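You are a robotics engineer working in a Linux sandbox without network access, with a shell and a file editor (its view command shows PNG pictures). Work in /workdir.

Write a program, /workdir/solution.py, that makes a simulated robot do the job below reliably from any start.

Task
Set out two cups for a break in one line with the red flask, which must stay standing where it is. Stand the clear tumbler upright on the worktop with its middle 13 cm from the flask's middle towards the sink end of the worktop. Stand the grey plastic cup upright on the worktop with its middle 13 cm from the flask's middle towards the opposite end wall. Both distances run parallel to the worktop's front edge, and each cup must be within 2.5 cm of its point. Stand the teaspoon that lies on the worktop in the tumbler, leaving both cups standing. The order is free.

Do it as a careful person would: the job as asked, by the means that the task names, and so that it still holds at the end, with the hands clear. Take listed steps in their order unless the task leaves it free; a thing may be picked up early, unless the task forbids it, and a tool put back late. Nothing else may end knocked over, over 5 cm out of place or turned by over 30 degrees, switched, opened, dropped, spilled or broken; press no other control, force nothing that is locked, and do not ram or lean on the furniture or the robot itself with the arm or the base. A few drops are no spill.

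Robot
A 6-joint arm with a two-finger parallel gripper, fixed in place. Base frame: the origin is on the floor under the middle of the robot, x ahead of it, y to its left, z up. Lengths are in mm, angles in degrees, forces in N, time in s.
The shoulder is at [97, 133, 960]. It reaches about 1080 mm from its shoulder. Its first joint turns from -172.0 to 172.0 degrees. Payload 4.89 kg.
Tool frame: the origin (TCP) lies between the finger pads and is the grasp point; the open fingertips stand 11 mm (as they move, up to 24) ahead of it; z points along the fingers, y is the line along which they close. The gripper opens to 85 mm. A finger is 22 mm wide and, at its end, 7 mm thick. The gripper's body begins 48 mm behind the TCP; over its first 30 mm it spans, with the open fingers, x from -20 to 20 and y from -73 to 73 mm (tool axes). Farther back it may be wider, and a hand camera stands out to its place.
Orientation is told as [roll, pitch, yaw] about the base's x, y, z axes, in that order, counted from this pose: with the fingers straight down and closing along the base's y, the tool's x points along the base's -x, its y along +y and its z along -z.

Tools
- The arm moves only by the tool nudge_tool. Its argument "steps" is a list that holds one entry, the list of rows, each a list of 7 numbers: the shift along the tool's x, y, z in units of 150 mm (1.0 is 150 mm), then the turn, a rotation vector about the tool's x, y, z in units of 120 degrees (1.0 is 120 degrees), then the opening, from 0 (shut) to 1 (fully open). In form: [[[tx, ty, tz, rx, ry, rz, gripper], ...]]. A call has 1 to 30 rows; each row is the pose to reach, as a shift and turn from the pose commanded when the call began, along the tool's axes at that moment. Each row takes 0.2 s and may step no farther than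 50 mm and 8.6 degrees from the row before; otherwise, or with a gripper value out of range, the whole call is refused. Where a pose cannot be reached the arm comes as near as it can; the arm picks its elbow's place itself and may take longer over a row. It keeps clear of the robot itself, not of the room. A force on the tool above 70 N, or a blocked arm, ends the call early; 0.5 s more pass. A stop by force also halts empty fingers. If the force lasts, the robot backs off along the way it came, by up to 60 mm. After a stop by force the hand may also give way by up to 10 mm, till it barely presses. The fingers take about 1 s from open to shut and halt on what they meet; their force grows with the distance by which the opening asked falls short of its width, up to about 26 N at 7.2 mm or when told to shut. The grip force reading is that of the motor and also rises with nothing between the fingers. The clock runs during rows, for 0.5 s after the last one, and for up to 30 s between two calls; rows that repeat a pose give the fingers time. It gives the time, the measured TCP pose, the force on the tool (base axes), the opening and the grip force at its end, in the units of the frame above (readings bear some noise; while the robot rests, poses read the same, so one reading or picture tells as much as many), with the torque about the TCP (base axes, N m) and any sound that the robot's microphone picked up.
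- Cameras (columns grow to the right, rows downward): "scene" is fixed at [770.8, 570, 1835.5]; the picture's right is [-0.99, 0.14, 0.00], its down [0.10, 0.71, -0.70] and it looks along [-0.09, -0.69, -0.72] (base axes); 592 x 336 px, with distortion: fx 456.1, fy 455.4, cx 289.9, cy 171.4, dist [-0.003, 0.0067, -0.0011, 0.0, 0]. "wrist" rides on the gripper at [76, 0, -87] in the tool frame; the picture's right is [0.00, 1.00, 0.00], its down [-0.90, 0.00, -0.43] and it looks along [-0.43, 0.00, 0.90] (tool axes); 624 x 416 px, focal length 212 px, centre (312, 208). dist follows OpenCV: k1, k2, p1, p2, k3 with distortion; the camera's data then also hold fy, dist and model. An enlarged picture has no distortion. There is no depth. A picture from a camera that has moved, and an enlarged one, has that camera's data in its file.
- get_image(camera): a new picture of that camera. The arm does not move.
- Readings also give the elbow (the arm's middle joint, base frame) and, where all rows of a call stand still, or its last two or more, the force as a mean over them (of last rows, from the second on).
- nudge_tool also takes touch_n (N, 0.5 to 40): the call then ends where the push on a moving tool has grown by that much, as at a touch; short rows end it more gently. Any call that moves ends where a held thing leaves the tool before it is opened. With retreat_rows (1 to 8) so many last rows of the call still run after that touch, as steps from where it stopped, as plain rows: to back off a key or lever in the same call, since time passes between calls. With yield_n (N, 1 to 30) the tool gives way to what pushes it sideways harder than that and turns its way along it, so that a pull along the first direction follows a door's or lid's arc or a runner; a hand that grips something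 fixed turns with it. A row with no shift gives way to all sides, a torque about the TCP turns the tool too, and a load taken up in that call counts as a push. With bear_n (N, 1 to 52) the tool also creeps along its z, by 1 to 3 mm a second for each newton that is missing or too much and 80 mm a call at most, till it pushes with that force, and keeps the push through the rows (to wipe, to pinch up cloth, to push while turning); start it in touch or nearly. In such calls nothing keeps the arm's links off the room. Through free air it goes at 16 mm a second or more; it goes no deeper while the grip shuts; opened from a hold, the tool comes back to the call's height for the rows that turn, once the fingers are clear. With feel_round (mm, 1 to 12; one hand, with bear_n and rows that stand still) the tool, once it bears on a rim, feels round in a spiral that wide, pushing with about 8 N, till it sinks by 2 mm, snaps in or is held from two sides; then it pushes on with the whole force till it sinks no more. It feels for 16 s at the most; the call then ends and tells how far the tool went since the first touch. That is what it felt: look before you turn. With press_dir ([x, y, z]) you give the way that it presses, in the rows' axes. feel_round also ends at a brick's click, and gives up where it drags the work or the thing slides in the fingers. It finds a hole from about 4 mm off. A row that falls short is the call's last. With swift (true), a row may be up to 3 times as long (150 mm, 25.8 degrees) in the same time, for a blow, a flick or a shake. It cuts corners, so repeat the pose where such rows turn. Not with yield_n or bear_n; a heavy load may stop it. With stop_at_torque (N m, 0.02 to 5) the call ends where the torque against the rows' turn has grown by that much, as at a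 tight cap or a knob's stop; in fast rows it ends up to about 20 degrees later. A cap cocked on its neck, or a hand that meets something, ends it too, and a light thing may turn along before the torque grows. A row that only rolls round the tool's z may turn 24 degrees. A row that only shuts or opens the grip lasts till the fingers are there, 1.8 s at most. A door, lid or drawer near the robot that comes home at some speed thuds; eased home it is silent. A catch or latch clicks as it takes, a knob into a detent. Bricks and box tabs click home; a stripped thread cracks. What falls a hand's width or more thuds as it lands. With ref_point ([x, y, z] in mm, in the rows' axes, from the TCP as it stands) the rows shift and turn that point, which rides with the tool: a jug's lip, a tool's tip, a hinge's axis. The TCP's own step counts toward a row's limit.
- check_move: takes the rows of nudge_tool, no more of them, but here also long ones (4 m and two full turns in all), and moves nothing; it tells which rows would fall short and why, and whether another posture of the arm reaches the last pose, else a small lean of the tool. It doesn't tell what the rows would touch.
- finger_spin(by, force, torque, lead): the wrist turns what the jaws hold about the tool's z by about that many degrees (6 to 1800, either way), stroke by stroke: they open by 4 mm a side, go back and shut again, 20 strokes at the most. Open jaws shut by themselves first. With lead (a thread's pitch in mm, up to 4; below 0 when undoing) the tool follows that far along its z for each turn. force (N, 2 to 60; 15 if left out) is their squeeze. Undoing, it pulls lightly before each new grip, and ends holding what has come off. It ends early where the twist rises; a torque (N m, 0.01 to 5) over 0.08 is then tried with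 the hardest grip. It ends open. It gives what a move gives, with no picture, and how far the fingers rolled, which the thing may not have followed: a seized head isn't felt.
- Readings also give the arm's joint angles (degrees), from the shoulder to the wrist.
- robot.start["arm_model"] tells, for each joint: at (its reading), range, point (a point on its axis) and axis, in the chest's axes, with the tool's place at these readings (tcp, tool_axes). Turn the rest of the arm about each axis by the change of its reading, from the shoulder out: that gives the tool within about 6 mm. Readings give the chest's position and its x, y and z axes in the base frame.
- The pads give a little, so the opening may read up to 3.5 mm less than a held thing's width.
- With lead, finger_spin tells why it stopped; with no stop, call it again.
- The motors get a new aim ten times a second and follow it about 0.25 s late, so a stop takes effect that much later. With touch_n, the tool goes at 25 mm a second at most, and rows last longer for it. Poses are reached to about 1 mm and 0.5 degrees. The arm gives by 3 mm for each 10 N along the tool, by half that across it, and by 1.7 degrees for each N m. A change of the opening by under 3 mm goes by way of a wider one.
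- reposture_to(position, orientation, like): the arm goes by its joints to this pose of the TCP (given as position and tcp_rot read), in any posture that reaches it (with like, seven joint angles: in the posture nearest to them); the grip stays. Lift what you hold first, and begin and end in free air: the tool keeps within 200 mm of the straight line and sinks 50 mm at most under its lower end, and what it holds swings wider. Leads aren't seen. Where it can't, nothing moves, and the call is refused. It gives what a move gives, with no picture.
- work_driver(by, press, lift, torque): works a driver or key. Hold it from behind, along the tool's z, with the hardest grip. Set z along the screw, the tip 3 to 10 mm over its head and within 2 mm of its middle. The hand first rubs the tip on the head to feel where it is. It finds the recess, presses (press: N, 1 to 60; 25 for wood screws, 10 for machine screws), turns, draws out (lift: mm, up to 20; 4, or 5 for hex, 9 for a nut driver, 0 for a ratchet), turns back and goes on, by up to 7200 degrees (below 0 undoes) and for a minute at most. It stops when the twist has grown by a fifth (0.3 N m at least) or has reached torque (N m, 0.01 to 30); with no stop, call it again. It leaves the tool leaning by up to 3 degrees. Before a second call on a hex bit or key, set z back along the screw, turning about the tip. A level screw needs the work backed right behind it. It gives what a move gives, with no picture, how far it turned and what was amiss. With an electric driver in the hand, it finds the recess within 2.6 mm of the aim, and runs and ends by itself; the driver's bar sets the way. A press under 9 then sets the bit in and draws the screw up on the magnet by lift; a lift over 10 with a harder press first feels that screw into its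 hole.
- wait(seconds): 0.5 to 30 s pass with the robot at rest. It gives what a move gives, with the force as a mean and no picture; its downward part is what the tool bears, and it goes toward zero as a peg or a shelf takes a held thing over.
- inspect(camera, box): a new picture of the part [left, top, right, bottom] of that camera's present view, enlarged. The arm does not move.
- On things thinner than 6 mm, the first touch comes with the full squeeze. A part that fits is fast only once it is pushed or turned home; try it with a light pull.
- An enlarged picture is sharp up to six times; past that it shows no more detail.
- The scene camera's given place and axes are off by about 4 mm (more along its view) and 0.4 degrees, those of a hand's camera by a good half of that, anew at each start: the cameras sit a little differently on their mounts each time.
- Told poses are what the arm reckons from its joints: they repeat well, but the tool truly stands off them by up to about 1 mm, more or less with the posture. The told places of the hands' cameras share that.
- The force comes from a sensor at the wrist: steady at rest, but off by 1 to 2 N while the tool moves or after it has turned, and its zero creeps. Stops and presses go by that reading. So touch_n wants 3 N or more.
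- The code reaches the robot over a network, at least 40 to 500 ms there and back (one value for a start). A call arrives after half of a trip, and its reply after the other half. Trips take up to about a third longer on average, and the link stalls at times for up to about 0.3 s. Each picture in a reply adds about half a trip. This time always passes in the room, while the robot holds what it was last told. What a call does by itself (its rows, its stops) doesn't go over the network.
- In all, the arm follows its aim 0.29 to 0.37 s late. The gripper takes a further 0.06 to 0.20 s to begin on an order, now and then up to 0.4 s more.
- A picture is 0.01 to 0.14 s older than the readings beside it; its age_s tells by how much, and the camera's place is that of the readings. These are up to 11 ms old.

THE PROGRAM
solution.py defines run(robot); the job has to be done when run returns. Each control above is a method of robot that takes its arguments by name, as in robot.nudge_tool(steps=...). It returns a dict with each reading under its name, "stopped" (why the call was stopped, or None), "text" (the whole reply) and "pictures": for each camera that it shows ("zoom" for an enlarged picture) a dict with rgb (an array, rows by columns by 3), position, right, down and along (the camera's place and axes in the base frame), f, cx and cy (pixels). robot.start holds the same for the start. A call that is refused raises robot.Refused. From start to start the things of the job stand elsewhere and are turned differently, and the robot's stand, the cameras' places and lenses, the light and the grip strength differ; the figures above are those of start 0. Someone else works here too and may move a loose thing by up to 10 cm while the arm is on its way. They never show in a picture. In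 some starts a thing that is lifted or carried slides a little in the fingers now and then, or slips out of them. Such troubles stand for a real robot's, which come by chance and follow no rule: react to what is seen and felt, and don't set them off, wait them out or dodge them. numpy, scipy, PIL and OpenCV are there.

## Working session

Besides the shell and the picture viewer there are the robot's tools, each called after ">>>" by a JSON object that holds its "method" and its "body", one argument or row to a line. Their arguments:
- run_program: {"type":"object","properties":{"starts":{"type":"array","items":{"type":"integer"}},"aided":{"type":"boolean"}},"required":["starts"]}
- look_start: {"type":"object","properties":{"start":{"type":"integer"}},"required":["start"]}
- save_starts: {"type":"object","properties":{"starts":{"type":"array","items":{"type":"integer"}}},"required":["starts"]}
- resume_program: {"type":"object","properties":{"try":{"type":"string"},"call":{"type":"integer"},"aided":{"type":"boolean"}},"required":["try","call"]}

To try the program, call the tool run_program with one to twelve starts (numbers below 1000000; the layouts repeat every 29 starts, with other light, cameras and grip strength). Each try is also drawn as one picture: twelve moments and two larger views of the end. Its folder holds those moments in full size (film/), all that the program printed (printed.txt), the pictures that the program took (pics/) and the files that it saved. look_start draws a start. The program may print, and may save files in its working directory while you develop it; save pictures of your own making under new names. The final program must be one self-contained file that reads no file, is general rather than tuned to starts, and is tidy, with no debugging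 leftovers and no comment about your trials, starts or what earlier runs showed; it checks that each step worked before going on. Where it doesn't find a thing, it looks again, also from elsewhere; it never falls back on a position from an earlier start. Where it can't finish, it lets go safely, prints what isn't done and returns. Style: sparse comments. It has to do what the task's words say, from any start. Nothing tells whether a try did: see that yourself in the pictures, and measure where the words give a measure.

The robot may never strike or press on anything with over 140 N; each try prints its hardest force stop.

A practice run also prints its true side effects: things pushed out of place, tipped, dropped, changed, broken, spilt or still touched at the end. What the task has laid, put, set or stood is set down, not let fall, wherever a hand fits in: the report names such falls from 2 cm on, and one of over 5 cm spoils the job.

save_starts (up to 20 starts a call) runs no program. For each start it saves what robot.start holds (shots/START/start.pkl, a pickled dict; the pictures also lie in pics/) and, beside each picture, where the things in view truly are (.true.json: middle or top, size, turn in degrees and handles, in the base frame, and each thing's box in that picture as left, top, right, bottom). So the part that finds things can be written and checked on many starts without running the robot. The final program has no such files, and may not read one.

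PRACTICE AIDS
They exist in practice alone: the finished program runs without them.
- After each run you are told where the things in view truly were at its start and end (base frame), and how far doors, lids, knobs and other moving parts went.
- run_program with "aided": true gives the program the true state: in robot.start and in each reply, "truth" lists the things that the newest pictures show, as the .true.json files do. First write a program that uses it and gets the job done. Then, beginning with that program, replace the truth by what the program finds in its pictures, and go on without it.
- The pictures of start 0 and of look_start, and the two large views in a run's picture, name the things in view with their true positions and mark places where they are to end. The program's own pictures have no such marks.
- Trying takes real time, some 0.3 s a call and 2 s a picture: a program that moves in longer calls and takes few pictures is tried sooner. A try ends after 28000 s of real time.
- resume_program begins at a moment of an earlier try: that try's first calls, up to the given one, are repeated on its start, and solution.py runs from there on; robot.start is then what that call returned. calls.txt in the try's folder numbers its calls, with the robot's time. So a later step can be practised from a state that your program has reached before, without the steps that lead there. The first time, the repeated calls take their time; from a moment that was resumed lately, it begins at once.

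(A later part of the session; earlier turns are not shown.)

```bash
cd /workdir && cat dev/p0_head.py dev/p1_view.py
```

```text
"""Set the tumbler and the plastic cup out beside the flask and stand the teaspoon in the tumbler.

Lengths are in mm and angles in degrees. A hand pose is [x, y, z, heading, tilt, roll]:
a positive tilt swings the fingers from straight down towards the heading.
"""
from collections import namedtuple
from copy import copy
from functools import lru_cache, partial

import cv2
import numpy as np
from scipy import ndimage
from scipy.spatial.transform import Rotation

Round = namedtuple("Round", "rim height")
Hold = namedtuple("Hold", "name origin load")

TOP = 850.0
DEPTH = 650.0
RACK = np.array([420.0, 320.0, 130.0])
SHAPES = {"flask": Round(38, 265), "tumbler": Round(39.5, 92), "cup": Round(36.5, 100)}
CUPS = ("tumbler", "cup")
GOOD_MATCH = {"flask": 0.5, "tumbler": 0.58, "cup": 0.7, "spoon": 0.53}
GLASS_FLOOR = 12.0
SPACING = 130.0
TOLERANCE = 25.0
MOST_STEPS = 24
OPEN = 85.0
SPOON_GAP = 26.0
SPOON_STYLE = (-18, 0, 20, 0)
CARRY = 32.0
OVERVIEW = TOP + 330
SEARCH_SPOTS = np.array([(190, 190), (-170, 190), (440, 230), (-380, 150), (0, 420), (300, 440), (-300, 420)])
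PINCH = np.array([0, 0, 19.0])
HAND_CAMERA = np.array([76.0, 0, -87])
DOWN = np.diag([-1.0, 1.0, -1.0])


class Setback(Exception):
    """A step did not work out; the job goes on from a fresh look."""


def unit(angle):
    a = np.radians(angle)
    return np.stack([np.cos(a), np.sin(a)], -1)


def bearing(v):
    return np.degrees(np.arctan2(v[..., 1], v[..., 0]))


def wrap(angle):
    return (angle + 180) % 360 - 180


def dist(a, b):
    return np.linalg.norm(np.asarray(a)[..., :2] - np.asarray(b)[..., :2], axis=-1)


def grid(*axes):
    return np.stack(np.meshgrid(*axes, indexing="ij"), -1).reshape(-1, len(axes)).astype(float)


def outside(a, b):
    """Signed distance from a corner, given the signed distances from its two faces."""
    return np.hypot(np.maximum(a, 0), np.maximum(b, 0)) + np.minimum(np.maximum(a, b), 0)


def axes_of(pose):
    pose = np.asarray(pose, float)
    angles = pose.reshape(-1, 6)[:, [4, 5, 3]] * [-1, 1, 1]
    return (Rotation.from_euler("yxz", angles, degrees=True).as_matrix() @ DOWN).reshape(pose.shape[:-1] + (3, 3))


def shifted(pose, up=0.0, back=0.0):
    out = np.array(pose, float)
    out[..., :3] += [0, 0, up] - back * axes_of(pose)[..., 2]
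    return out


def spoon_spine(s):
    """Points of the spoon's middle line in its own frame; s runs from -70 (handle end) to 70 (tip)."""
    s = np.asarray(s, float)
    return np.stack([s, 0 * s, np.interp(s, [-70, -55, -35, 0, 15, 25, 70], [1.5, 2, 4.5, 10.5, 13, 12, 9])], -1)


SPOON_BALLS = np.c_[spoon_spine([-62, -40, -18, 5, 35, 56]), [9, 9, 9, 9, 15, 15]]


def lying(place, points):
    """Spoon-frame points in the base frame, for a spoon lying at place [x, y, direction]."""
    place = np.asarray(place, float)[..., None, :]
    xy = place[..., :2] + points[:, :1] * unit(place[..., 2]) + points[:, 1:2] * unit(place[..., 2] + 90)
    return np.concatenate([xy, 0 * xy[..., :1] + TOP + points[:, 2:]], -1)


def overturned(place, points):
    """The same for a spoon that lies face down."""
    return lying(place, Rotation.from_euler("xy", [180, 4], degrees=True).apply(points - [0, 0, 7]) + [0, 0, 8])


def standing(place, points):
    """The same for a spoon that leans in a tumbler at place."""
    return lying(place, Rotation.from_euler("y", 54, degrees=True).apply(points - [0, 0, 7]) + [-13, 0, 67])


def pinched(grip, points):
    """Spoon-frame points in the tool frame, for a grip [station, angle from the fingers, depth]."""
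    station, angle, depth = np.moveaxis(np.asarray(grip, float)[..., None, :], -1, 0)
    x, y, z = np.moveaxis(points - spoon_spine(station), -1, 0)
    cos, sin = np.moveaxis(unit(angle), -1, 0)
    return PINCH + np.stack([x * sin + z * cos, -y, x * cos - z * sin + depth], -1)


def from_tool(pose, points):
    return pose[:3] + points @ axes_of(pose).T
def climb(score, start, spans, rounds=5):
    """Maximise score by ever finer grids around start; gives the best value and where it is."""
    best, spans = np.asarray(start, float), np.asarray(spans, float)
    for count in [7] + [5] * (rounds - 1):
        trials = best + grid(*[np.linspace(-s, s, count) for s in spans])
        values = score(trials)
        best, spans = trials[values.argmax()], spans * 0.4
    return values.max(), best


def best_of(fits):
    return max(fits, key=lambda fit: fit[0], default=(0.0, None))


def ring(radius, height, count=48):
    """Points on a level circle and their tangents."""
    angle = np.arange(count) * 360 / count
    return np.c_[radius * unit(angle), 0 * angle + height], np.c_[unit(angle + 90), 0 * angle]


@lru_cache
def spoon_outline(grow=0.0):
    """Points and tangents of the spoon's outline in its own frame: 24 on the bowl, then 24 on the handle."""
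    turn = unit(np.linspace(-160, 160, 24))
    s = np.tile(np.linspace(-66, 16, 12), 2)
    half = np.maximum(np.interp(s, [-60, -35, 0, 16], [4.8, 4.4, 2.8, 2]) + grow, 0) * np.repeat([-1, 1], 12)
    points = spoon_spine(np.r_[47 + (23 + grow) * turn[:, 0], s])
    points[:, 1] = np.r_[(14 + grow) * turn[:, 1], half]
    tangents = np.r_[unit(bearing(turn[:, ::-1] * [-23, 14])), unit(np.repeat([0, 180], 12))]
    return points, np.c_[tangents, np.zeros(48)]


def outline(name):
    return spoon_outline() if name == "spoon" else ring(SHAPES[name].rim - 1.2, SHAPES[name].height - 0.5)


def edge_field(gray, blur, floor, thin=False):
    """Edge direction as a double-angle vector, of length near 1 wherever the slope is well above floor."""
    gx, gy = (ndimage.gaussian_filter(gray, blur, order=order) for order in ((0, 1), (1, 0)))
    tensor = cv2.GaussianBlur(np.dstack([gx * gx - gy * gy, 2 * gx * gy, gx * gx + gy * gy]), (0, 0), blur)
    strength = ndimage.maximum_filter(tensor[..., 2], 7 if thin else 1)
    return tensor[..., :2] / (strength[..., None] + floor ** 2)


class View:
    """One picture, and how well a thing at a given place would explain it."""

    def __init__(self, picture):
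        self.eye = np.array(picture["position"], float)
        self.axes = np.array([picture["right"], picture["down"], picture["along"]])
        self.focal = np.array([picture["f"], picture.get("fy", picture["f"])])
        self.centre = np.array([picture["cx"], picture["cy"]]) - 0.5
        rgb = np.asarray(picture["rgb"], np.float32)
        if picture.get("dist") is not None:
            matrix = np.r_[np.c_[np.diag(self.focal), self.centre], [[0, 0, 1]]]
            maps = cv2.initUndistortRectifyMap(matrix, np.array(picture["dist"], float), None, matrix,
                                               rgb.shape[1::-1], cv2.CV_32FC1)
            rgb = cv2.remap(rgb, *maps, cv2.INTER_CUBIC, borderMode=cv2.BORDER_REPLICATE).clip(0, 255)
        self.colour = np.log(rgb + 12)
        self.gray = self.colour[..., 1:].mean(2)
        redness = self.colour[..., 0] - self.colour[..., 1:].max(2)
        self.red = cv2.GaussianBlur(((redness - 0.15) / 0.3).clip(0, 1), (0, 0), 0.7)
        self.edges = edge_field(self.gray, 0.8, 0.02)
        self.clear = self.clear_worktop = np.ones(self.gray.shape, np.float32)

    def past(self, balls):
        """The clear parts of the picture that the balls do not cover."""
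        rows, cols = self.gray.shape
        pixels = grid(np.arange(1.5, rows, 4), np.arange(1.5, cols, 4))[:, ::-1]
        rays = np.c_[(pixels - self.centre) / self.focal, np.ones(len(pixels))] @ self.axes
        rays /= np.linalg.norm(rays, axis=1, keepdims=True)
        to = balls[:, :3] - self.eye
        graze = np.sum(to ** 2, 1) - balls[:, 3] ** 2
        covered = ((rays @ to.T > np.sqrt(np.abs(graze))) & (graze > 0)).any(1)
        return self.clear * cv2.resize(np.float32(~covered).reshape(-1, (cols + 2) // 4), (cols, rows))

    def project(self, points):
        """Columns and rows of base-frame points."""
        local = np.float32(self.axes @ points.reshape(-1, 3).T - (self.axes @ self.eye)[:, None])
        pixels = local[:2] / np.maximum(local[2], 1) * np.float32(self.focal)[:, None]
        return (pixels + np.float32(self.centre)[:, None]).reshape((2,) + points.shape[:-1])

    def sample(self, image, points):
        cols, rows = (p.clip(-9, 999).reshape(-1, points.shape[-2]) for p in self.project(points))
        return cv2.remap(image, cols, rows, cv2.INTER_LINEAR).reshape(points.shape[:-1] + image.shape[2:])

    def shows(self, points):
        return self.sample(self.clear, points).mean(-1)

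    def agreement(self, points, ahead, edges=None):
        """Per point, how well the picture's edge there runs towards the point ahead of it."""
        dx, dy = np.subtract(self.project(ahead), self.project(points))
        edge = self.sample(self.edges if edges is None else edges, points)
        return (edge[..., 0] * (dy * dy - dx * dx) - edge[..., 1] * 2 * dx * dy) / (dx * dx + dy * dy + 1e-9)

    def plan(self, centre, half, height, cell=2.0):
        """Edges as seen from straight above, were they all at the given height; also each cell's place."""
        steps = np.arange(-half, half + cell, cell)
        x, y = np.meshgrid(centre[0] + steps, centre[1] + steps)
        cells = np.dstack([x, y, 0 * x + TOP + height])
        seen = cv2.erode(np.float32(self.sample(self.clear, cells) > 0.99), np.ones((9, 9)))
        return edge_field(self.sample(self.gray, cells), 0.9, 0.015) * seen[..., None], cells

    def proposals(self, name, centre, half, allowed):
        """The places whose surroundings look most like the thing's outline."""
        points, tangents = outline(name)
        edges, cells = self.plan(centre, half + 50, points[:, 2].mean())
        free = allowed(cells) & (dist(cells, centre) < half)
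        if name == "spoon":
            row, col = np.indices(free.shape)
            on_handle = free & (np.linalg.norm(edges, axis=2) > 0.55) & ((row + 2 * col) % 5 == 0)
            xy, direction = cells[on_handle][:, :2], bearing(edges[on_handle]) / 2 + 90
            places = np.concatenate([np.c_[xy - station * unit(direction + turn), direction + turn]
                                     for station in (0, -40) for turn in (-6, 0, 6, 174, 180, 186)])
            batches = [places[i:i + 2000] for i in range(0, len(places), 2000)]
            scores = np.concatenate([[]] + [self.rate_spoon(lying, batch) for batch in batches])
        else:
            col, row = np.round(points[:, :2] / 2 + 22).astype(int).T
            kernel = np.zeros((45, 45, 2), np.float32)
            kernel[row, col] = unit(2 * bearing(tangents) + 180) / len(points)
            scores = sum(cv2.filter2D(edges[..., k], -1, kernel[..., k]) for k in (0, 1))[free]
            places = cells[free][:, :2]
        places, found = places[np.argsort(-scores)[:np.sum(scores > 0.2)]], []
        while len(places) and len(found) < 10:
            found.append(places[0])
            places = places[(dist(places, places[0]) > 20) | (np.abs(wrap(places[:, 2:] - places[0, 2:])) > 40).any(1)]
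        return found

    def fit_rim(self, name, near, span=8.0):
        points, tangents = outline(name)
        radius, height = SHAPES[name].rim, SHAPES[name].height

        def match(shifts):
            at = points + np.c_[shifts, np.full(len(shifts), TOP)][:, None, :3]
            return self.agreement(at, at + tangents).mean(1)

        def match_band(shifts):
            """The glass rim is a dark band, whose two edges would each satisfy match."""
            shades = [self.sample(self.gray, ring(radius + step, height - 3)[0] + shifts[:, None])
                      for step in (-3.8, -1.3, -0.3, 2.2)]
            band = np.tanh((shades[0] - shades[1]) / 0.7) + np.tanh((shades[3] - shades[2]) / 0.7)
            return band.mean(1) + 0.3 * match(shifts)

        score, place = climb(match, near[:2], [span, span])
        fine = match_band if name == "tumbler" else match
        shift = climb(lambda s: fine(s) - 0.003 * (s[:, 2] - TOP) ** 2, [*place, TOP], [3.5, 3.5, 2.5])[1]
        score = max(score, match(shift[None])[0])
        inner, outer = (self.sample(self.colour, ring(radius + step, height)[0] + shift) for step in (-10, 8))
        darker = np.median((outer - inner).mean(1))
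        tint = np.ptp(np.median(inner, 0) - np.median(self.colour[::8, ::8], (0, 1)))
        looks_right = np.interp(darker, [0.08, 0.2], [0.4, 1] if name == "cup" else [1, 0.4])
        looks_right *= np.interp(tint, [0.25, 0.45], [1, 0.4 if name == "cup" else 1])
        return score * looks_right, shift[:2]

    def lacks(self, name, place):
        """Whether a cup's rim is plainly not at a place where it would be in view."""
        return self.fit_rim(name, place)[0] < self.shows(lying([*place, 0], outline(name)[0])) - 0.72

    def match_spoon(self, put):
        """Scores for spoon poses, where put takes spoon-frame points to the base frame for each pose."""
        points, tangents = spoon_outline()
        agreed = self.agreement(put(points), put(points + tangents))
        bowl = agreed[:, :24].reshape(-1, 4, 6).mean(2)
        shape = np.sqrt((bowl.mean(1) / 2 + bowl.min(1) / 2).clip(0.01) * agreed[:, 24:].mean(1).clip(0.01))
        inner, outer = (self.sample(self.gray, put(spoon_outline(grow)[0])) for grow in (-2.5, 3.5))
        contrast = np.tanh(np.abs(outer - inner) / 0.3)
        stands_out = np.sqrt(contrast[:, :24].mean(1) * contrast[:, 24:].reshape(-1, 2, 12).min(1).mean(1))
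        return shape * (0.4 + 0.6 * stands_out)

    def stands_alone(self, put):
        """How far the spoon's area, and nothing around it, differs from the background; the bowl is mostly darker."""
        def shade(points, bare):
            return bare - self.sample(self.gray, put(points))

        def differs(shades, least=0.1):
            return np.interp(np.abs(shades), [least, least + 0.2], [0, 1])

        around = np.r_[spoon_outline(10)[0], spoon_spine([-80, -86, -92])]
        shown = self.sample(self.clear_worktop, put(around))
        by_bowl, by_handle = np.median(self.sample(self.gray, put(around[:48])).reshape(-1, 2, 24), 2).T[..., None]
        bowl = shade(np.concatenate([spoon_outline(grow)[0][:24] for grow in (-3, -7)]), by_bowl)
        handle = [shade(spoon_spine(np.arange(-66, 10, 4)) + [0, y, 0], by_handle) for y in (-1, 1)]
        clutter = shown * differs(shade(around, np.repeat(np.c_[by_bowl, by_handle], [24, 27], 1)), 0.13)
        body = np.minimum(differs(bowl).mean(1) * np.sqrt(shown[:, :24].mean(1)), differs(handle).max(0).mean(1))
        darker = np.interp(np.percentile(bowl, 75, 1), [0.1, 0.35], [0.35, 1])
        on_light = np.interp(np.percentile(self.gray[::8, ::8], 75) - by_handle[:, 0], [0.35, 0.6], [1, 0.75])
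        return (body - clutter[:, :48].mean(1)).clip(0) * (1 - 0.6 * clutter[:, 48:].mean(1)) * darker * on_light

    def rate_spoon(self, rest, places, edge_weight=0.4):
        put = partial(rest, places)
        from_above = np.interp(dist(places, self.eye) / (self.eye[2] - TOP), [1.2, 1.8], [1, 0.7])
        return self.match_spoon(put) ** edge_weight * self.stands_alone(put) ** 0.8 * from_above

    def fit_spoon(self, near):
        fits = []
        for rest in (lying, overturned):
            place = climb(partial(self.rate_spoon, rest, edge_weight=2), near, [8, 8, 7], 4)[1]
            fits.append((self.rate_spoon(rest, place[None])[0], place))
        return best_of(fits)

    def fit_standing_spoon(self, tumbler):
        """A straight handle that leans on the rim, and a dark bowl on the tumbler's floor."""
        bare = np.median(self.sample(self.gray, ring(60, TOP)[0] + [*tumbler, 0]))

        def match(places):
            handle = standing(places, spoon_spine(np.arange(-66, 15, 6)))
            stem, ray = handle[:, 0] - handle[:, -1], handle[:, 7] - self.eye
            end_on = np.abs(np.sum(stem * ray, 1)) / np.linalg.norm(stem, axis=1) / np.linalg.norm(ray, axis=1)
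            straight = np.median(self.agreement(handle[:, 1:], handle[:, :-1]), 1)
            bowl = self.sample(self.gray, standing(places, np.r_[spoon_outline(-4)[0][:24], spoon_outline(-9)[0][:24]]))
            marked = np.interp(np.abs(bowl - bare), [0.1, 0.3], [0, 1]).mean(1)
            return np.sqrt(marked) * straight * np.interp(end_on, [0.6, 0.9], [1, 0]) * self.shows(handle)

        places = [*tumbler, 0] + grid([-6, 0, 6], [-6, 0, 6], np.arange(0, 360, 4))
        return climb(match, places[match(places).argmax()], [4, 4, 4], 3)

    def fit_held_spoon(self, pose, expected):
        def match(grips):
            doubt = np.abs(grips - expected) @ [0.001, 0.001, 0.005]
            return self.match_spoon(lambda points: from_tool(pose, pinched(grips, points))) - doubt

        grips = grid(np.arange(-66, 20, 2), expected[1] + np.arange(-46, 25, 2), [0])
        return climb(match, grips[match(grips).argmax()], [3, 3, 3], 3)

    def match_flask(self, places, margin):
        """Red just inside the outline of the flask's band, and none just outside it."""
        radius, low, high = SHAPES["flask"].rim, TOP + 11, TOP + 198
        facing = bearing(self.eye[:2] - places)[:, None]
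        limb = np.degrees(np.arccos(np.minimum(radius / dist(places, self.eye), 1)))[:, None]
        around = np.r_[np.repeat([-1, 1], 10), np.tile(np.linspace(-0.7, 0.7, 10), 2)]
        heights = np.r_[np.tile(np.linspace(low + 15, high - 15, 10), 2), np.repeat([low, high], 10)]
        red = []
        for step in (-margin, margin):
            xy = places[:, None] + (radius + np.repeat([step, 0], 20))[:, None] * unit(facing + limb * around)
            z = heights + np.repeat([0, 0, -step, step], 10) * 1.5
            red.append(self.sample(self.red, np.dstack([xy, 0 * facing + z])))
        return (red[0] * (1 - red[1])).mean(1)

    def fit_flask(self, near):
        place = climb(lambda p: self.match_flask(p, 6) + self.match_flask(p, 2), near, [16, 16])[1]
        return self.match_flask(place[None], 6)[0], place

    def find_flask(self, centre, half):
        steps = np.arange(-half, half, 12)
        places = centre[:2] + grid(steps, steps)
        scores = np.concatenate([self.match_flask(part, 12) for part in np.array_split(places, 8)])
        return self.fit_flask(places[scores.argmax()])

    def fit(self, name, near):
        if name == "flask":
            return self.fit_flask(near)
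        return self.fit_spoon(near) if name == "spoon" else self.fit_rim(name, near)

    def search(self, name, centre, half, allowed):
        """Scores and places of whatever might be the thing."""
        if name == "flask":
            return [self.find_flask(centre, half)]
        return [self.fit(name, place) for place in self.proposals(name, centre, half, allowed)]

    def match_front(self, lines, origin):
        """Step from dark to light across lines [inward bearing, distance before origin] on the worktop."""
        inward, along = unit(lines[:, :1]), unit(lines[:, :1] + 90)
        xy = origin - lines[:, 1:, None] * inward + np.linspace(-650, 650, 40)[:, None] * along
        outer, inner = (np.dstack([xy + step * inward, 0 * xy[..., 0] + TOP]) for step in (-7, 7))
        step = np.tanh((self.sample(self.colour, inner) - self.sample(self.colour, outer))[..., 2] / 0.2)
        return (step * (self.sample(self.clear, inner) * self.sample(self.clear, outer) > 0.99)).mean(1)

    def match_rack(self, corners, frame):
        """Wires within the area of a rack with this near front corner, and bare worktop before and beside it."""
        offsets = grid(np.arange(-186, 80, 12), np.arange(-54, RACK[1] - 40, 12))
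        within = (offsets[:, 0] < 0) & (offsets[:, 1] > 0)
        points = np.c_[corners, np.full(len(corners), TOP + 10)][:, None] + np.c_[offsets @ frame, 0 * within]
        busy = cv2.blur(np.linalg.norm(edge_field(self.gray, 0.8, 0.035), axis=2), (3, 3))
        return 6 * (self.sample((np.minimum(busy, 0.32) - 0.16) * self.clear, points) * np.where(within, 1, -1)).mean(1)

    def mount_error(self, pose, edges):
        """How far the hand camera sits off its told place (tool axes), from where the open pads' edges show."""
        corners = np.array([(11, 49.5, -24), (11, 49.5, 7.8), (11, 42.7, 7.8), (-11, 42.9, 10), (-11, 42.9, -20)])
        sides = [np.linspace(a, b, 12)[2:-2] * [1, s, 1] for s in (-1, 1) for a, b in zip(corners, corners[1:])]
        points, ahead = (np.concatenate([side[part] for side in sides]) for part in (slice(-1), slice(1, None)))

        def match(errors):
            return self.agreement(*[from_tool(pose, p - errors[:, None]) for p in (points, ahead)], edges).mean(1)

        errors = grid(*[np.arange(-7, 7.1)] * 3)
        return climb(match, errors[match(errors).argmax()], [1, 1, 1], 4)
```

```bash
cd /workdir && cat dev/p2_arm.py; cat dev/mkheld.py; cat dev/ed.py; cat dev/build.sh
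```

```text
class Arm:
    """Moves the hand, and knows where the links would be at any hand pose."""

    def __init__(self, robot):
        self.robot = robot
        model = robot.start["arm_model"]
        point, axis = np.array(model["point"]), np.array(model["axis"])
        self.base = point[0] + robot.start["chest position"]
        self.upper = np.linalg.norm(np.cross(point[3] - point[1], axis[1]))
        self.fore = np.linalg.norm(np.cross(point[4] - point[3], axis[1]))
        self.offset = (point[5] - point[0]) @ axis[1]
        self.link = abs((point[6] - point[5]) @ axis[5])
        self.hand = (model["tcp"] - point[5]) @ axis[6]
        self.gap, self.strongest = OPEN, 0.0
        self.note(robot.start)

    def note(self, reading):
        self.width, self.squeeze = reading["width"], reading["gripper_force"]
        self.strongest = max(self.strongest, self.squeeze)
        tilt, roll, heading = Rotation.from_euler("xyz", reading["tcp_rot"], degrees=True).as_euler("yxz", degrees=True)
        joints = reading["joint angles"]
        rough = joints[0] - joints[6]
        self.pose = np.array([*reading["position"], rough + wrap(heading - rough), -tilt, roll])

    def outward(self, place):
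        """The heading at which the last joint is in the middle of its range."""
        v = np.asarray(place)[..., :2] - self.base[:2]
        return bearing(v) - np.degrees(np.arctan2(self.offset, np.linalg.norm(v, axis=-1)))

    def links(self, poses):
        """Whether each pose is within reach, and balls (centres, radii) that cover wrist and forearm."""
        axes = axes_of(poses)
        x, z = axes[..., 0], axes[..., 2]
        wrist = poses[:, :3] - self.hand * z - self.base
        span = np.linalg.norm(wrist[:, :2], axis=1)
        swing = bearing(wrist) - np.degrees(np.arcsin(np.clip(self.offset / span, -1, 1)))
        side = np.c_[unit(swing + 90), 0 * swing]
        ahead = np.cross(z, side)
        bend = np.linalg.norm(ahead, axis=1)
        ahead /= bend[:, None] + 1e-9
        spin = np.degrees(np.arctan2(np.sum(np.cross(-ahead, x) * z, 1), np.sum(-ahead * x, 1)))
        knee = wrist - self.link * ahead
        end = knee - self.offset * side
        reach = np.linalg.norm(end, axis=1, keepdims=True)
        along = (self.upper ** 2 - self.fore ** 2 + reach ** 2) / (2 * reach)
        elbow = (along * end + np.sqrt(np.maximum(self.upper ** 2 - along ** 2, 0)) * np.cross(end, side)) / reach
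        able = (reach[:, 0] < self.upper + self.fore - 4) & (reach[:, 0] > 230) & (span > self.offset + 90)
        able &= (np.abs(spin) < 171) & (bend > 0.4)
        runs = [(wrist, knee - 20 * ahead, 5), (knee, end - 20 * side, 6), (end, elbow, 11)]
        centres = np.concatenate([np.linspace(a, b, n, axis=1) for a, b, n in runs], 1) + self.base
        return able, centres, np.r_[np.full(21, 44.0), 70]

    @staticmethod
    def hand_balls(gap):
        """Balls [x, y, z, radius] that cover the hand, in the tool frame; the first six are the fingers."""
        tip = np.interp(gap, [0, 30, 60, OPEN], [24, 23, 19, 11])
        half = gap / 2
        pairs = [(half + 4, tip - 9, 12), (half + 7, tip - 26, 13), (half + 14, tip - 47, 22),
                 (half / 2 + 29, -55, 23), (45, -78, 23)]
        balls = [(0, side * y, z, r) for y, z, r in pairs for side in (-1, 1)]
        balls += [(0, 0, -72, 24), (-37, 0, -102, 27), (52, 0, -114, 16), (82, 0, -99, 25)]
        return np.array(balls + [(0, 0, z, 41) for z in range(-105, -270, -27)], float)

    def balls(self):
        hand = self.hand_balls(self.width)
        _, centres, radii = self.links(self.pose[None])
        return np.r_[np.c_[from_tool(self.pose, hand[:, :3]), hand[:, 3]], np.c_[centres[0], radii]]

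    def holds(self):
        return self.width > self.gap + 1.5

    def follow(self, stops, speed=40.0, touch=None):
        """Go through the poses in straight lines at speed mm a row; tell why it ended early, if it did."""
        path, last = [], self.pose
        for stop in stops:
            change = stop - last
            rows = max(np.linalg.norm(change[:3]) / speed, np.linalg.norm(change[3:]) / 6.5)
            ramp = 1 if touch else 3
            count = int(rows) + ramp
            pace = np.minimum(np.minimum(np.arange(count), np.arange(count)[::-1]) + 1, ramp)
            path += list(last + np.outer(np.cumsum(pace) / pace.sum(), change))
            last = stop
        path, held = np.array(path + [last]), self.holds()
        while len(path):
            part, now = path[:30], axes_of(self.pose)
            shift = (part[:, :3] - self.pose[:3]) @ now / 150
            turn = Rotation.from_matrix(now.T @ axes_of(part)).as_rotvec(degrees=True) / 120
            rows = np.c_[shift, turn, np.full(len(part), self.gap / OPEN)]
            reply = self.robot.nudge_tool(steps=[rows.tolist()], **({"touch_n": touch} if touch else {}))
            self.note(reply)
            stopped = reply["stopped"]
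            if held and not self.holds():
                raise Setback("the held thing slipped out of the fingers")
            if stopped and "left the tool" not in stopped:
                return stopped
            reached = np.linalg.norm(part - self.pose, axis=1).argmin() if stopped else len(part)
            path = path[max(reached, 1):]
        return None

    def move(self, *stops, **how):
        stopped = self.follow(stops, **how)
        if stopped:
            raise Setback(f"a move ended early: {stopped}")
        if np.linalg.norm(self.pose[:3] - stops[-1][:3]) > 12:
            raise Setback("the hand fell short of its pose")

    def grip(self, gap):
        if gap != self.gap:
            self.gap = gap
            self.note(self.robot.nudge_tool(steps=[[[0.0] * 6 + [float(gap / OPEN)]] * 3]))

    def seize(self, gap):
        """Shut the fingers on a thing, and once more if they stall short of their full force."""
        self.grip(gap)
        for _ in range(2):
            if self.holds() and self.squeeze < 0.7 * self.strongest:
                self.grip(min(self.width + 12, OPEN))
                self.grip(gap)


class Planner:
    """Chooses grips and routes that keep the whole arm clear of what stands on the worktop."""

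    def __init__(self, arm, world):
        self.arm, self.world = arm, world
        self.random = np.random.default_rng(0)

    def room(self, poses, gap, posts, load=None):
        """Least distance of arm, hand and load from the posts, wall, rack and worktop, per pose."""
        shape, poses = poses.shape[:-1], poses.reshape(-1, 6)
        able, link_centres, link_radii = self.arm.links(poses)
        hand = self.arm.hand_balls(gap)
        balls = hand if load is None else np.vstack([hand, load])
        centres = poses[:, None, :3] + balls[:, :3] @ axes_of(poses).transpose(0, 2, 1)
        centres, radii = np.concatenate([centres, link_centres], 1), np.r_[balls[:, 3], link_radii]
        room = (centres[:, 6:len(hand), 2] - TOP - hand[6:, 3]).min(1) + 10
        room = np.minimum(room, (link_centres[..., 2] - TOP - link_radii).min(1))
        room = np.minimum(room, (DEPTH - self.world.depth(centres) - radii).min(1))
        for x, y, radius, top in posts:
            apart = outside(np.hypot(centres[..., 0] - x, centres[..., 1] - y) - radius, centres[..., 2] - top)
            room = np.minimum(room, (apart - radii).min(1))
        # The rack is only roughly known, so it makes a pose costly but never rules it out.
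        from_rack = (self.world.from_rack(centres) - radii).min(1)
        room = np.minimum(room, np.maximum(from_rack, 6 + from_rack / 100))
        return np.where(able, room, -999.0).reshape(shape)

    def room_along(self, stops, *args):
        lines = [np.linspace(a, b, 4) for a, b in zip(stops, stops[1:])]
        return self.room(np.concatenate(lines), *args).min(0)

    @staticmethod
    def tightness(room):
        return np.where(room < 3, np.inf, np.maximum(35 - room, 0) ** 2 / 15)

    def route(self, goal, posts, load=None, level=False):
        """Stops that lead to the goal pose; a level route keeps the present height and tilt."""
        start, gap = self.arm.pose, max(self.arm.gap, min(self.arm.width, OPEN))
        ends = self.room(np.array([start, goal]), gap, posts, load)
        least = min(8, ends[ends > -900].min(initial=99) - 2)

        def cost(a, b):
            a, b = np.broadcast_arrays(np.atleast_2d(a), np.atleast_2d(b))
            length = np.linalg.norm((b - a) * [1, 1, 1, 2.5, 4, 4], axis=1)
            line = np.linspace(a, b, 33)[1:]
            room = self.room(line, gap, posts, load)
            risk = (np.maximum(50 - room, 0) / 12) ** 2
            if load is not None:
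                over = (dist(line[:, :, None], posts) - posts[:, 2]).min(2)
                risk += np.maximum(70 - self.world.depth(line), 0) / 15 + np.maximum(70 - over, 0) / 15
                risk += (line[..., 2] - TOP) / 100
            return np.where(room.min(0) < least, np.inf, 40 + length * (1 + risk.mean(0)))

        count = 160
        via = start + self.random.uniform(-0.2, 1.2, (count, 6)).clip(0, 1)[:, [0, 0, 0, 1, 2, 2]] * (goal - start)
        via[:, :2] += self.random.normal(size=(count, 2)) * self.random.uniform(10, 200, (count, 1))
        if not level:
            via[:, 2] += self.random.uniform(0, 1, count) ** 2 * np.maximum(TOP + 380 - via[:, 2], 0)
        first, last = cost(start, via), cost(via, goal)
        i, j = grid(np.argsort(first)[:48:3], np.argsort(last)[:48:3]).astype(int).T
        double = first[i] + cost(via[i], via[j]) + last[j]
        one, two = np.argmin(first + last), np.argmin(double)
        price, stops = min([(cost(start, goal)[0], []), (first[one] + last[one], [via[one]]),
                            (double[two], [via[i[two]], via[j[two]]])], key=lambda option: option[0])
        if np.isinf(price):
            raise Setback("no clear route")
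        return stops + [goal]

    def viewpoint(self, spot):
        """A pose above the flask's height from which the spot shows beside the fingers."""
        tilt, turn, aside, ahead = grid([0, 10, 20, 30], [0, -25, 25],
                                        [0, -90, 90, -200, 200], [0, -70, 70, -150, 150, 250]).T
        heading = bearing(self.world.frame[1]) + turn
        poses = np.c_[0 * tilt, 0 * tilt, 0 * tilt + OVERVIEW, heading, tilt, 0 * tilt]
        eye = poses[:, :3] + axes_of(poses) @ HAND_CAMERA
        aim = eye[:, :2] + ((eye[:, 2] - TOP) * np.tan(np.radians(tilt + 10)))[:, None] * unit(heading)
        poses[:, :2] = spot[:2] - aim + np.c_[aside, ahead] @ self.world.frame
        cost = 4 * self.tightness(self.room_along([poses, shifted(poses, up=15)], OPEN, self.world.posts()))
        return poses[np.argmin(cost + 3 * np.abs(tilt - 18) + 2 * np.abs(turn) + np.hypot(aside, ahead))]

    def hover(self, pose, rise):
        """The pose drawn back until the camera looks down on the rims, and by rise more, as far as there is room."""
        rise += max(TOP + 185 - from_tool(pose, HAND_CAMERA)[2], 0)
        raised = shifted(pose, up=rise)
        raised[:2] -= rise * np.tan(np.radians(max(pose[4] - 15, 0))) * unit(pose[3])
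        poses = np.linspace(pose, raised, 8)
        return poses[np.cumprod(self.room(poses[1:], self.arm.gap, self.world.posts()) > 5).sum()]

    @staticmethod
    def over_cup(grasp):
        return shifted(grasp, up=34, back=14)

    def cup_stances(self, name, place, tilts, posts):
        """Per tilt, the best pose to hold a cup that stands at place, and its cost."""
        turns = np.arange(-160, 161, 10)
        level = TOP + SHAPES[name].height - 17
        poses = grid([place[0]], [place[1]], [level], self.arm.outward(place) + turns, tilts, [0])
        poses = shifted(poses, back=2).reshape(len(turns), len(tilts), 6)
        room = self.room_along([shifted(poses, up=-5), shifted(poses, up=CARRY), self.over_cup(poses)], OPEN, posts)
        cost = self.tightness(room) + 0.06 * np.abs(turns)[:, None]
        return poses[cost.argmin(0), np.arange(len(tilts))], cost.min(0)

    def cup_move(self, name, goal):
        """Cost and grasp pose for taking a cup to goal; the tilt has to suit both ends."""
        tilts = np.arange(0, 66, 5)
        grasps, taking = self.cup_stances(name, self.world.places[name], tilts, self.world.posts(without=[name]))
        posts = self.world.left_behind(name)
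        cost = taking + self.cup_stances(name, goal, tilts, posts)[1] + 0.4 * tilts
        if (dist(posts, goal) - posts[:, 2])[posts[:, 3] < TOP + 105].min(initial=99) < SHAPES[name].rim + 6:
            cost += np.inf
        return cost.min(), grasps[cost.argmin()]

    def parking(self, name):
        """A free place for a cup that is in the way, if there is one."""
        spots = self.world.spots()
        posts = np.r_[self.world.posts(), self.world.posts(finished=True)]
        room = (dist(spots[:, None], posts) - posts[:, 2]).min(1)
        spots = spots[np.argsort(0.1 * dist(spots, self.world.places[name]) - np.minimum(room, 150))[:8]]
        return next((spot for spot in spots if np.isfinite(self.cup_move(name, spot)[0])), None)

    def spoon_grasps(self, place, styles, gap=SPOON_GAP):
        """Poses with the fingertips on the worktop astride the handle, for styles [station, turn, lean, roll]."""
        station, turn, lean, roll = styles.T
        spot = place[:2] + station[:, None] * unit(place[2])
        outward = self.arm.outward(spot)
        poses = np.c_[spot, 0 * lean, outward + wrap(place[2] + 180 + turn - outward), -lean, roll]
        axes = axes_of(poses)
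        poses[:, 2] = TOP - (axes[:, 2] @ grid([-11, 11], [-gap / 2 - 7, gap / 2 + 7], [23]).T).min(1)
        poses[:, :2] -= np.einsum("nij,nj->ni", axes, np.c_[np.clip(-lean / 5, -6, 6), 0 * lean, 0 * lean + 20])[:, :2]
        return poses

    @staticmethod
    def over_spoon(grasp):
        return shifted(grasp, up=20, back=30)

    @staticmethod
    def grip_of(style):
        return np.array([style[0] + style[2] / 4, 90 - style[2], 0])

    def spoon_costs(self, place, styles, posts):
        poses = self.spoon_grasps(place, styles)
        room = self.room_along([poses, self.over_spoon(poses)], SPOON_GAP, posts)
        middle = spoon_spine(styles[:, 0])
        height = np.minimum(lying(place, middle), overturned(place, middle))[:, 2] - TOP
        bite = height - 14 * np.sin(np.radians(np.abs(styles[:, 3])))
        return self.tightness(np.where(bite > 1.5, room, 0)) + 1.5 * (8 - bite) ** 2

    def spoon_pick(self, place, posts):
        """Cost and style of the best grip by which a lying spoon can be stood in the tumbler."""
        styles = grid([-25, -18, -12], [0, -7, 7, -14, 14], [5, 12, 20, 28, 36, 45], [0, -6, 6, -11, 11, -16, 16])
        cost = self.spoon_costs(place, styles, posts) + np.abs(styles - SPOON_STYLE) @ [0.6, 0.8, 0.5, 0.6]
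        best = np.argsort(cost)[:12]
        standing_it = np.array([self.spoon_stance(self.grip_of(styles[i]))[0] for i in best])
        choice = np.argmin(cost[best] + np.minimum(standing_it, 999))
        return cost[best[choice]], styles[best[choice]]

    def spoon_shift(self, without=()):
        """Cost, style and new place for laying the spoon down where there is room to take it properly."""
        place, posts = self.world.places["spoon"], self.world.posts(without=["spoon", *without])
        styles = grid([-28, -15, -4], [0, -15, 15, 165, 180, 195], np.arange(-45, 46, 15), np.arange(-24, 25, 8))
        cost = self.spoon_costs(place, styles, posts)
        cost += 0.2 * np.abs(styles[:, 2]) + 40 * np.abs(unit(styles[:, 1])[:, 1])
        style = styles[cost.argmin()]
        posts = np.r_[posts, self.world.posts(without=["spoon"], finished=True)]
        places = np.array([[*spot, angle] for spot in self.world.spots() for angle in range(0, 360, 30)])
        spines = lying(places, spoon_spine([-70, -35, 0, 70]))
        room = (dist(spines[:, :, None], posts) - posts[:, 2]).min((1, 2))
        room = np.minimum(room, np.minimum(2 * self.world.depth(spines), self.world.from_rack(spines)).min(1))
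        effort = 0.05 * dist(places, place) + 0.05 * np.abs(wrap(places[:, 2] - place[2])) - np.minimum(room, 100)
        best = np.argsort(effort)[:40]
        laying = [self.spoon_costs(places[i], np.array([style, SPOON_STYLE]), posts).sum() for i in best]
        choice = np.argmin(laying + effort[best])
        return cost.min() + laying[choice], style, places[best[choice]]

    def spoon_stance(self, grip):
        """Cost and pose for standing a held spoon on the tumbler's floor."""
        centre = self.world.places["tumbler"]
        handle, tip = pinched(grip, spoon_spine([-35, 70]))
        direction = tip - handle
        turn, lean = grid(np.arange(-120, 121, 10), [3, 9, 15]).T
        tilt = np.degrees(np.arctan2(direction[0], direction[2])) - lean
        heading = self.arm.outward(centre) + turn
        foot = centre - 0.5 * lean[:, None] * unit(heading)
        poses = np.c_[foot, 0 * turn + TOP + GLASS_FLOOR, heading, tilt, 0 * turn]
        poses[:, :3] -= axes_of(poses) @ tip
        stops = [shifted(poses, up=105), poses, self.clear_of_spoon(poses)]
        room = self.room_along(stops, SPOON_GAP, self.world.posts(without=["spoon", "tumbler"]))
        rim = np.insert(ring(38, TOP + SHAPES["tumbler"].height, 12)[0] + [*centre, 0], 2, 2, axis=1)
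        cost = self.tightness(room) + self.tightness(self.room(poses, SPOON_GAP, rim) + 22)
        cost += 0.06 * np.abs(turn) + 0.5 * np.abs(lean - 15)
        return cost.min(), poses[cost.argmin()]

    @staticmethod
    def clear_of_spoon(stance):
        return shifted(stance, up=20, back=65)
from data import *
import re
out=[]
for d in sorted(glob.glob('runs/0*/log.pkl')):
    if d[5:8]<'007': continue
    L=pickle.load(open(d,'rb')); T=open(d[:-7]+'trace.txt').read().split('\n')
    H=[np.array(re.findall(r'-?\d+\.?\d*',l),float) for l in T if l.startswith('HELD')]
    ks=[k for k,e in enumerate(L) if e['tag'].startswith('see_grip')]
    if len(H)!=len(ks): print('skip',d); continue
    for k,h in zip(ks,H):
        e=L[k]; t=e['raw']['spoon']; A=S.axes_of(e['pose']); first=not L[k-1]['tag'].startswith('see_grip')
        tl=0 if first else t['tilt']; tl=min(tl,180-tl)
        dv=np.r_[np.cos(np.radians(tl))*S.unit(t['yaw']),-np.sin(np.radians(tl))]@A
        c=(np.array(t['centre'])-e['pose'][:3])@A
        out.append(dict(d=d[5:-8],k=k,e={q:e[q] for q in('pictures','pose','width','mount','raw')},first=first,c=c,dv=dv,exp=h[:3],sc=h[3],fit=h[4:],tilt=t['tilt']))
pickle.dump(out,open('dev/held.pkl','wb'))
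s=''
for o in out:
    ang=np.degrees(np.arctan2(o['dv'][0],o['dv'][2])); tip=o['c']+70*o['dv']; ft=S.pinched(o['fit'],np.array([[70,0,7.]]))[0]
    st=(S.PINCH-o['c'])@o['dv']
    if o['first']: s+=f"\n{o['d'][1:3]}_{o['d'][9:]}"+('U' if o['tilt']>90 else '')
    s+=f" | {st:.0f},{ang:.0f} fit {o['fit'][0]:.0f},{o['fit'][1]:.0f} e{np.linalg.norm((tip-ft)[::2]):.0f}"
print(s)
def sub(f,a,b):
    f={0:'dev/p0_head.py',1:'dev/p1_view.py',2:'dev/p2_arm.py',3:'dev/p3_job.py'}.get(f,f)
    s=open(f).read(); assert s.count(a)==1,(f,a,s.count(a)); open(f,'w').write(s.replace(a,b))
def span(f,a,z,b):
    f={0:'dev/p0_head.py',1:'dev/p1_view.py',2:'dev/p2_arm.py',3:'dev/p3_job.py'}.get(f,f)
    s=open(f).read(); assert s.count(a)==1,(f,a,s.count(a)); i=s.index(a); j=s.index(z,i) if z else len(s); open(f,'w').write(s[:i]+b+s[j:])
cd /workdir
python - "$@" <<'P'
import sys
parts=[open(f'dev/{f}.py').read().strip('\n') for f in ['p0_head','p1_view','p2_arm','p3_job']+sys.argv[1:]]
open('solution.py','w').write('\n\n\n'.join(parts)+'\n')
P
python -c "import solution"; wc -l solution.py
```

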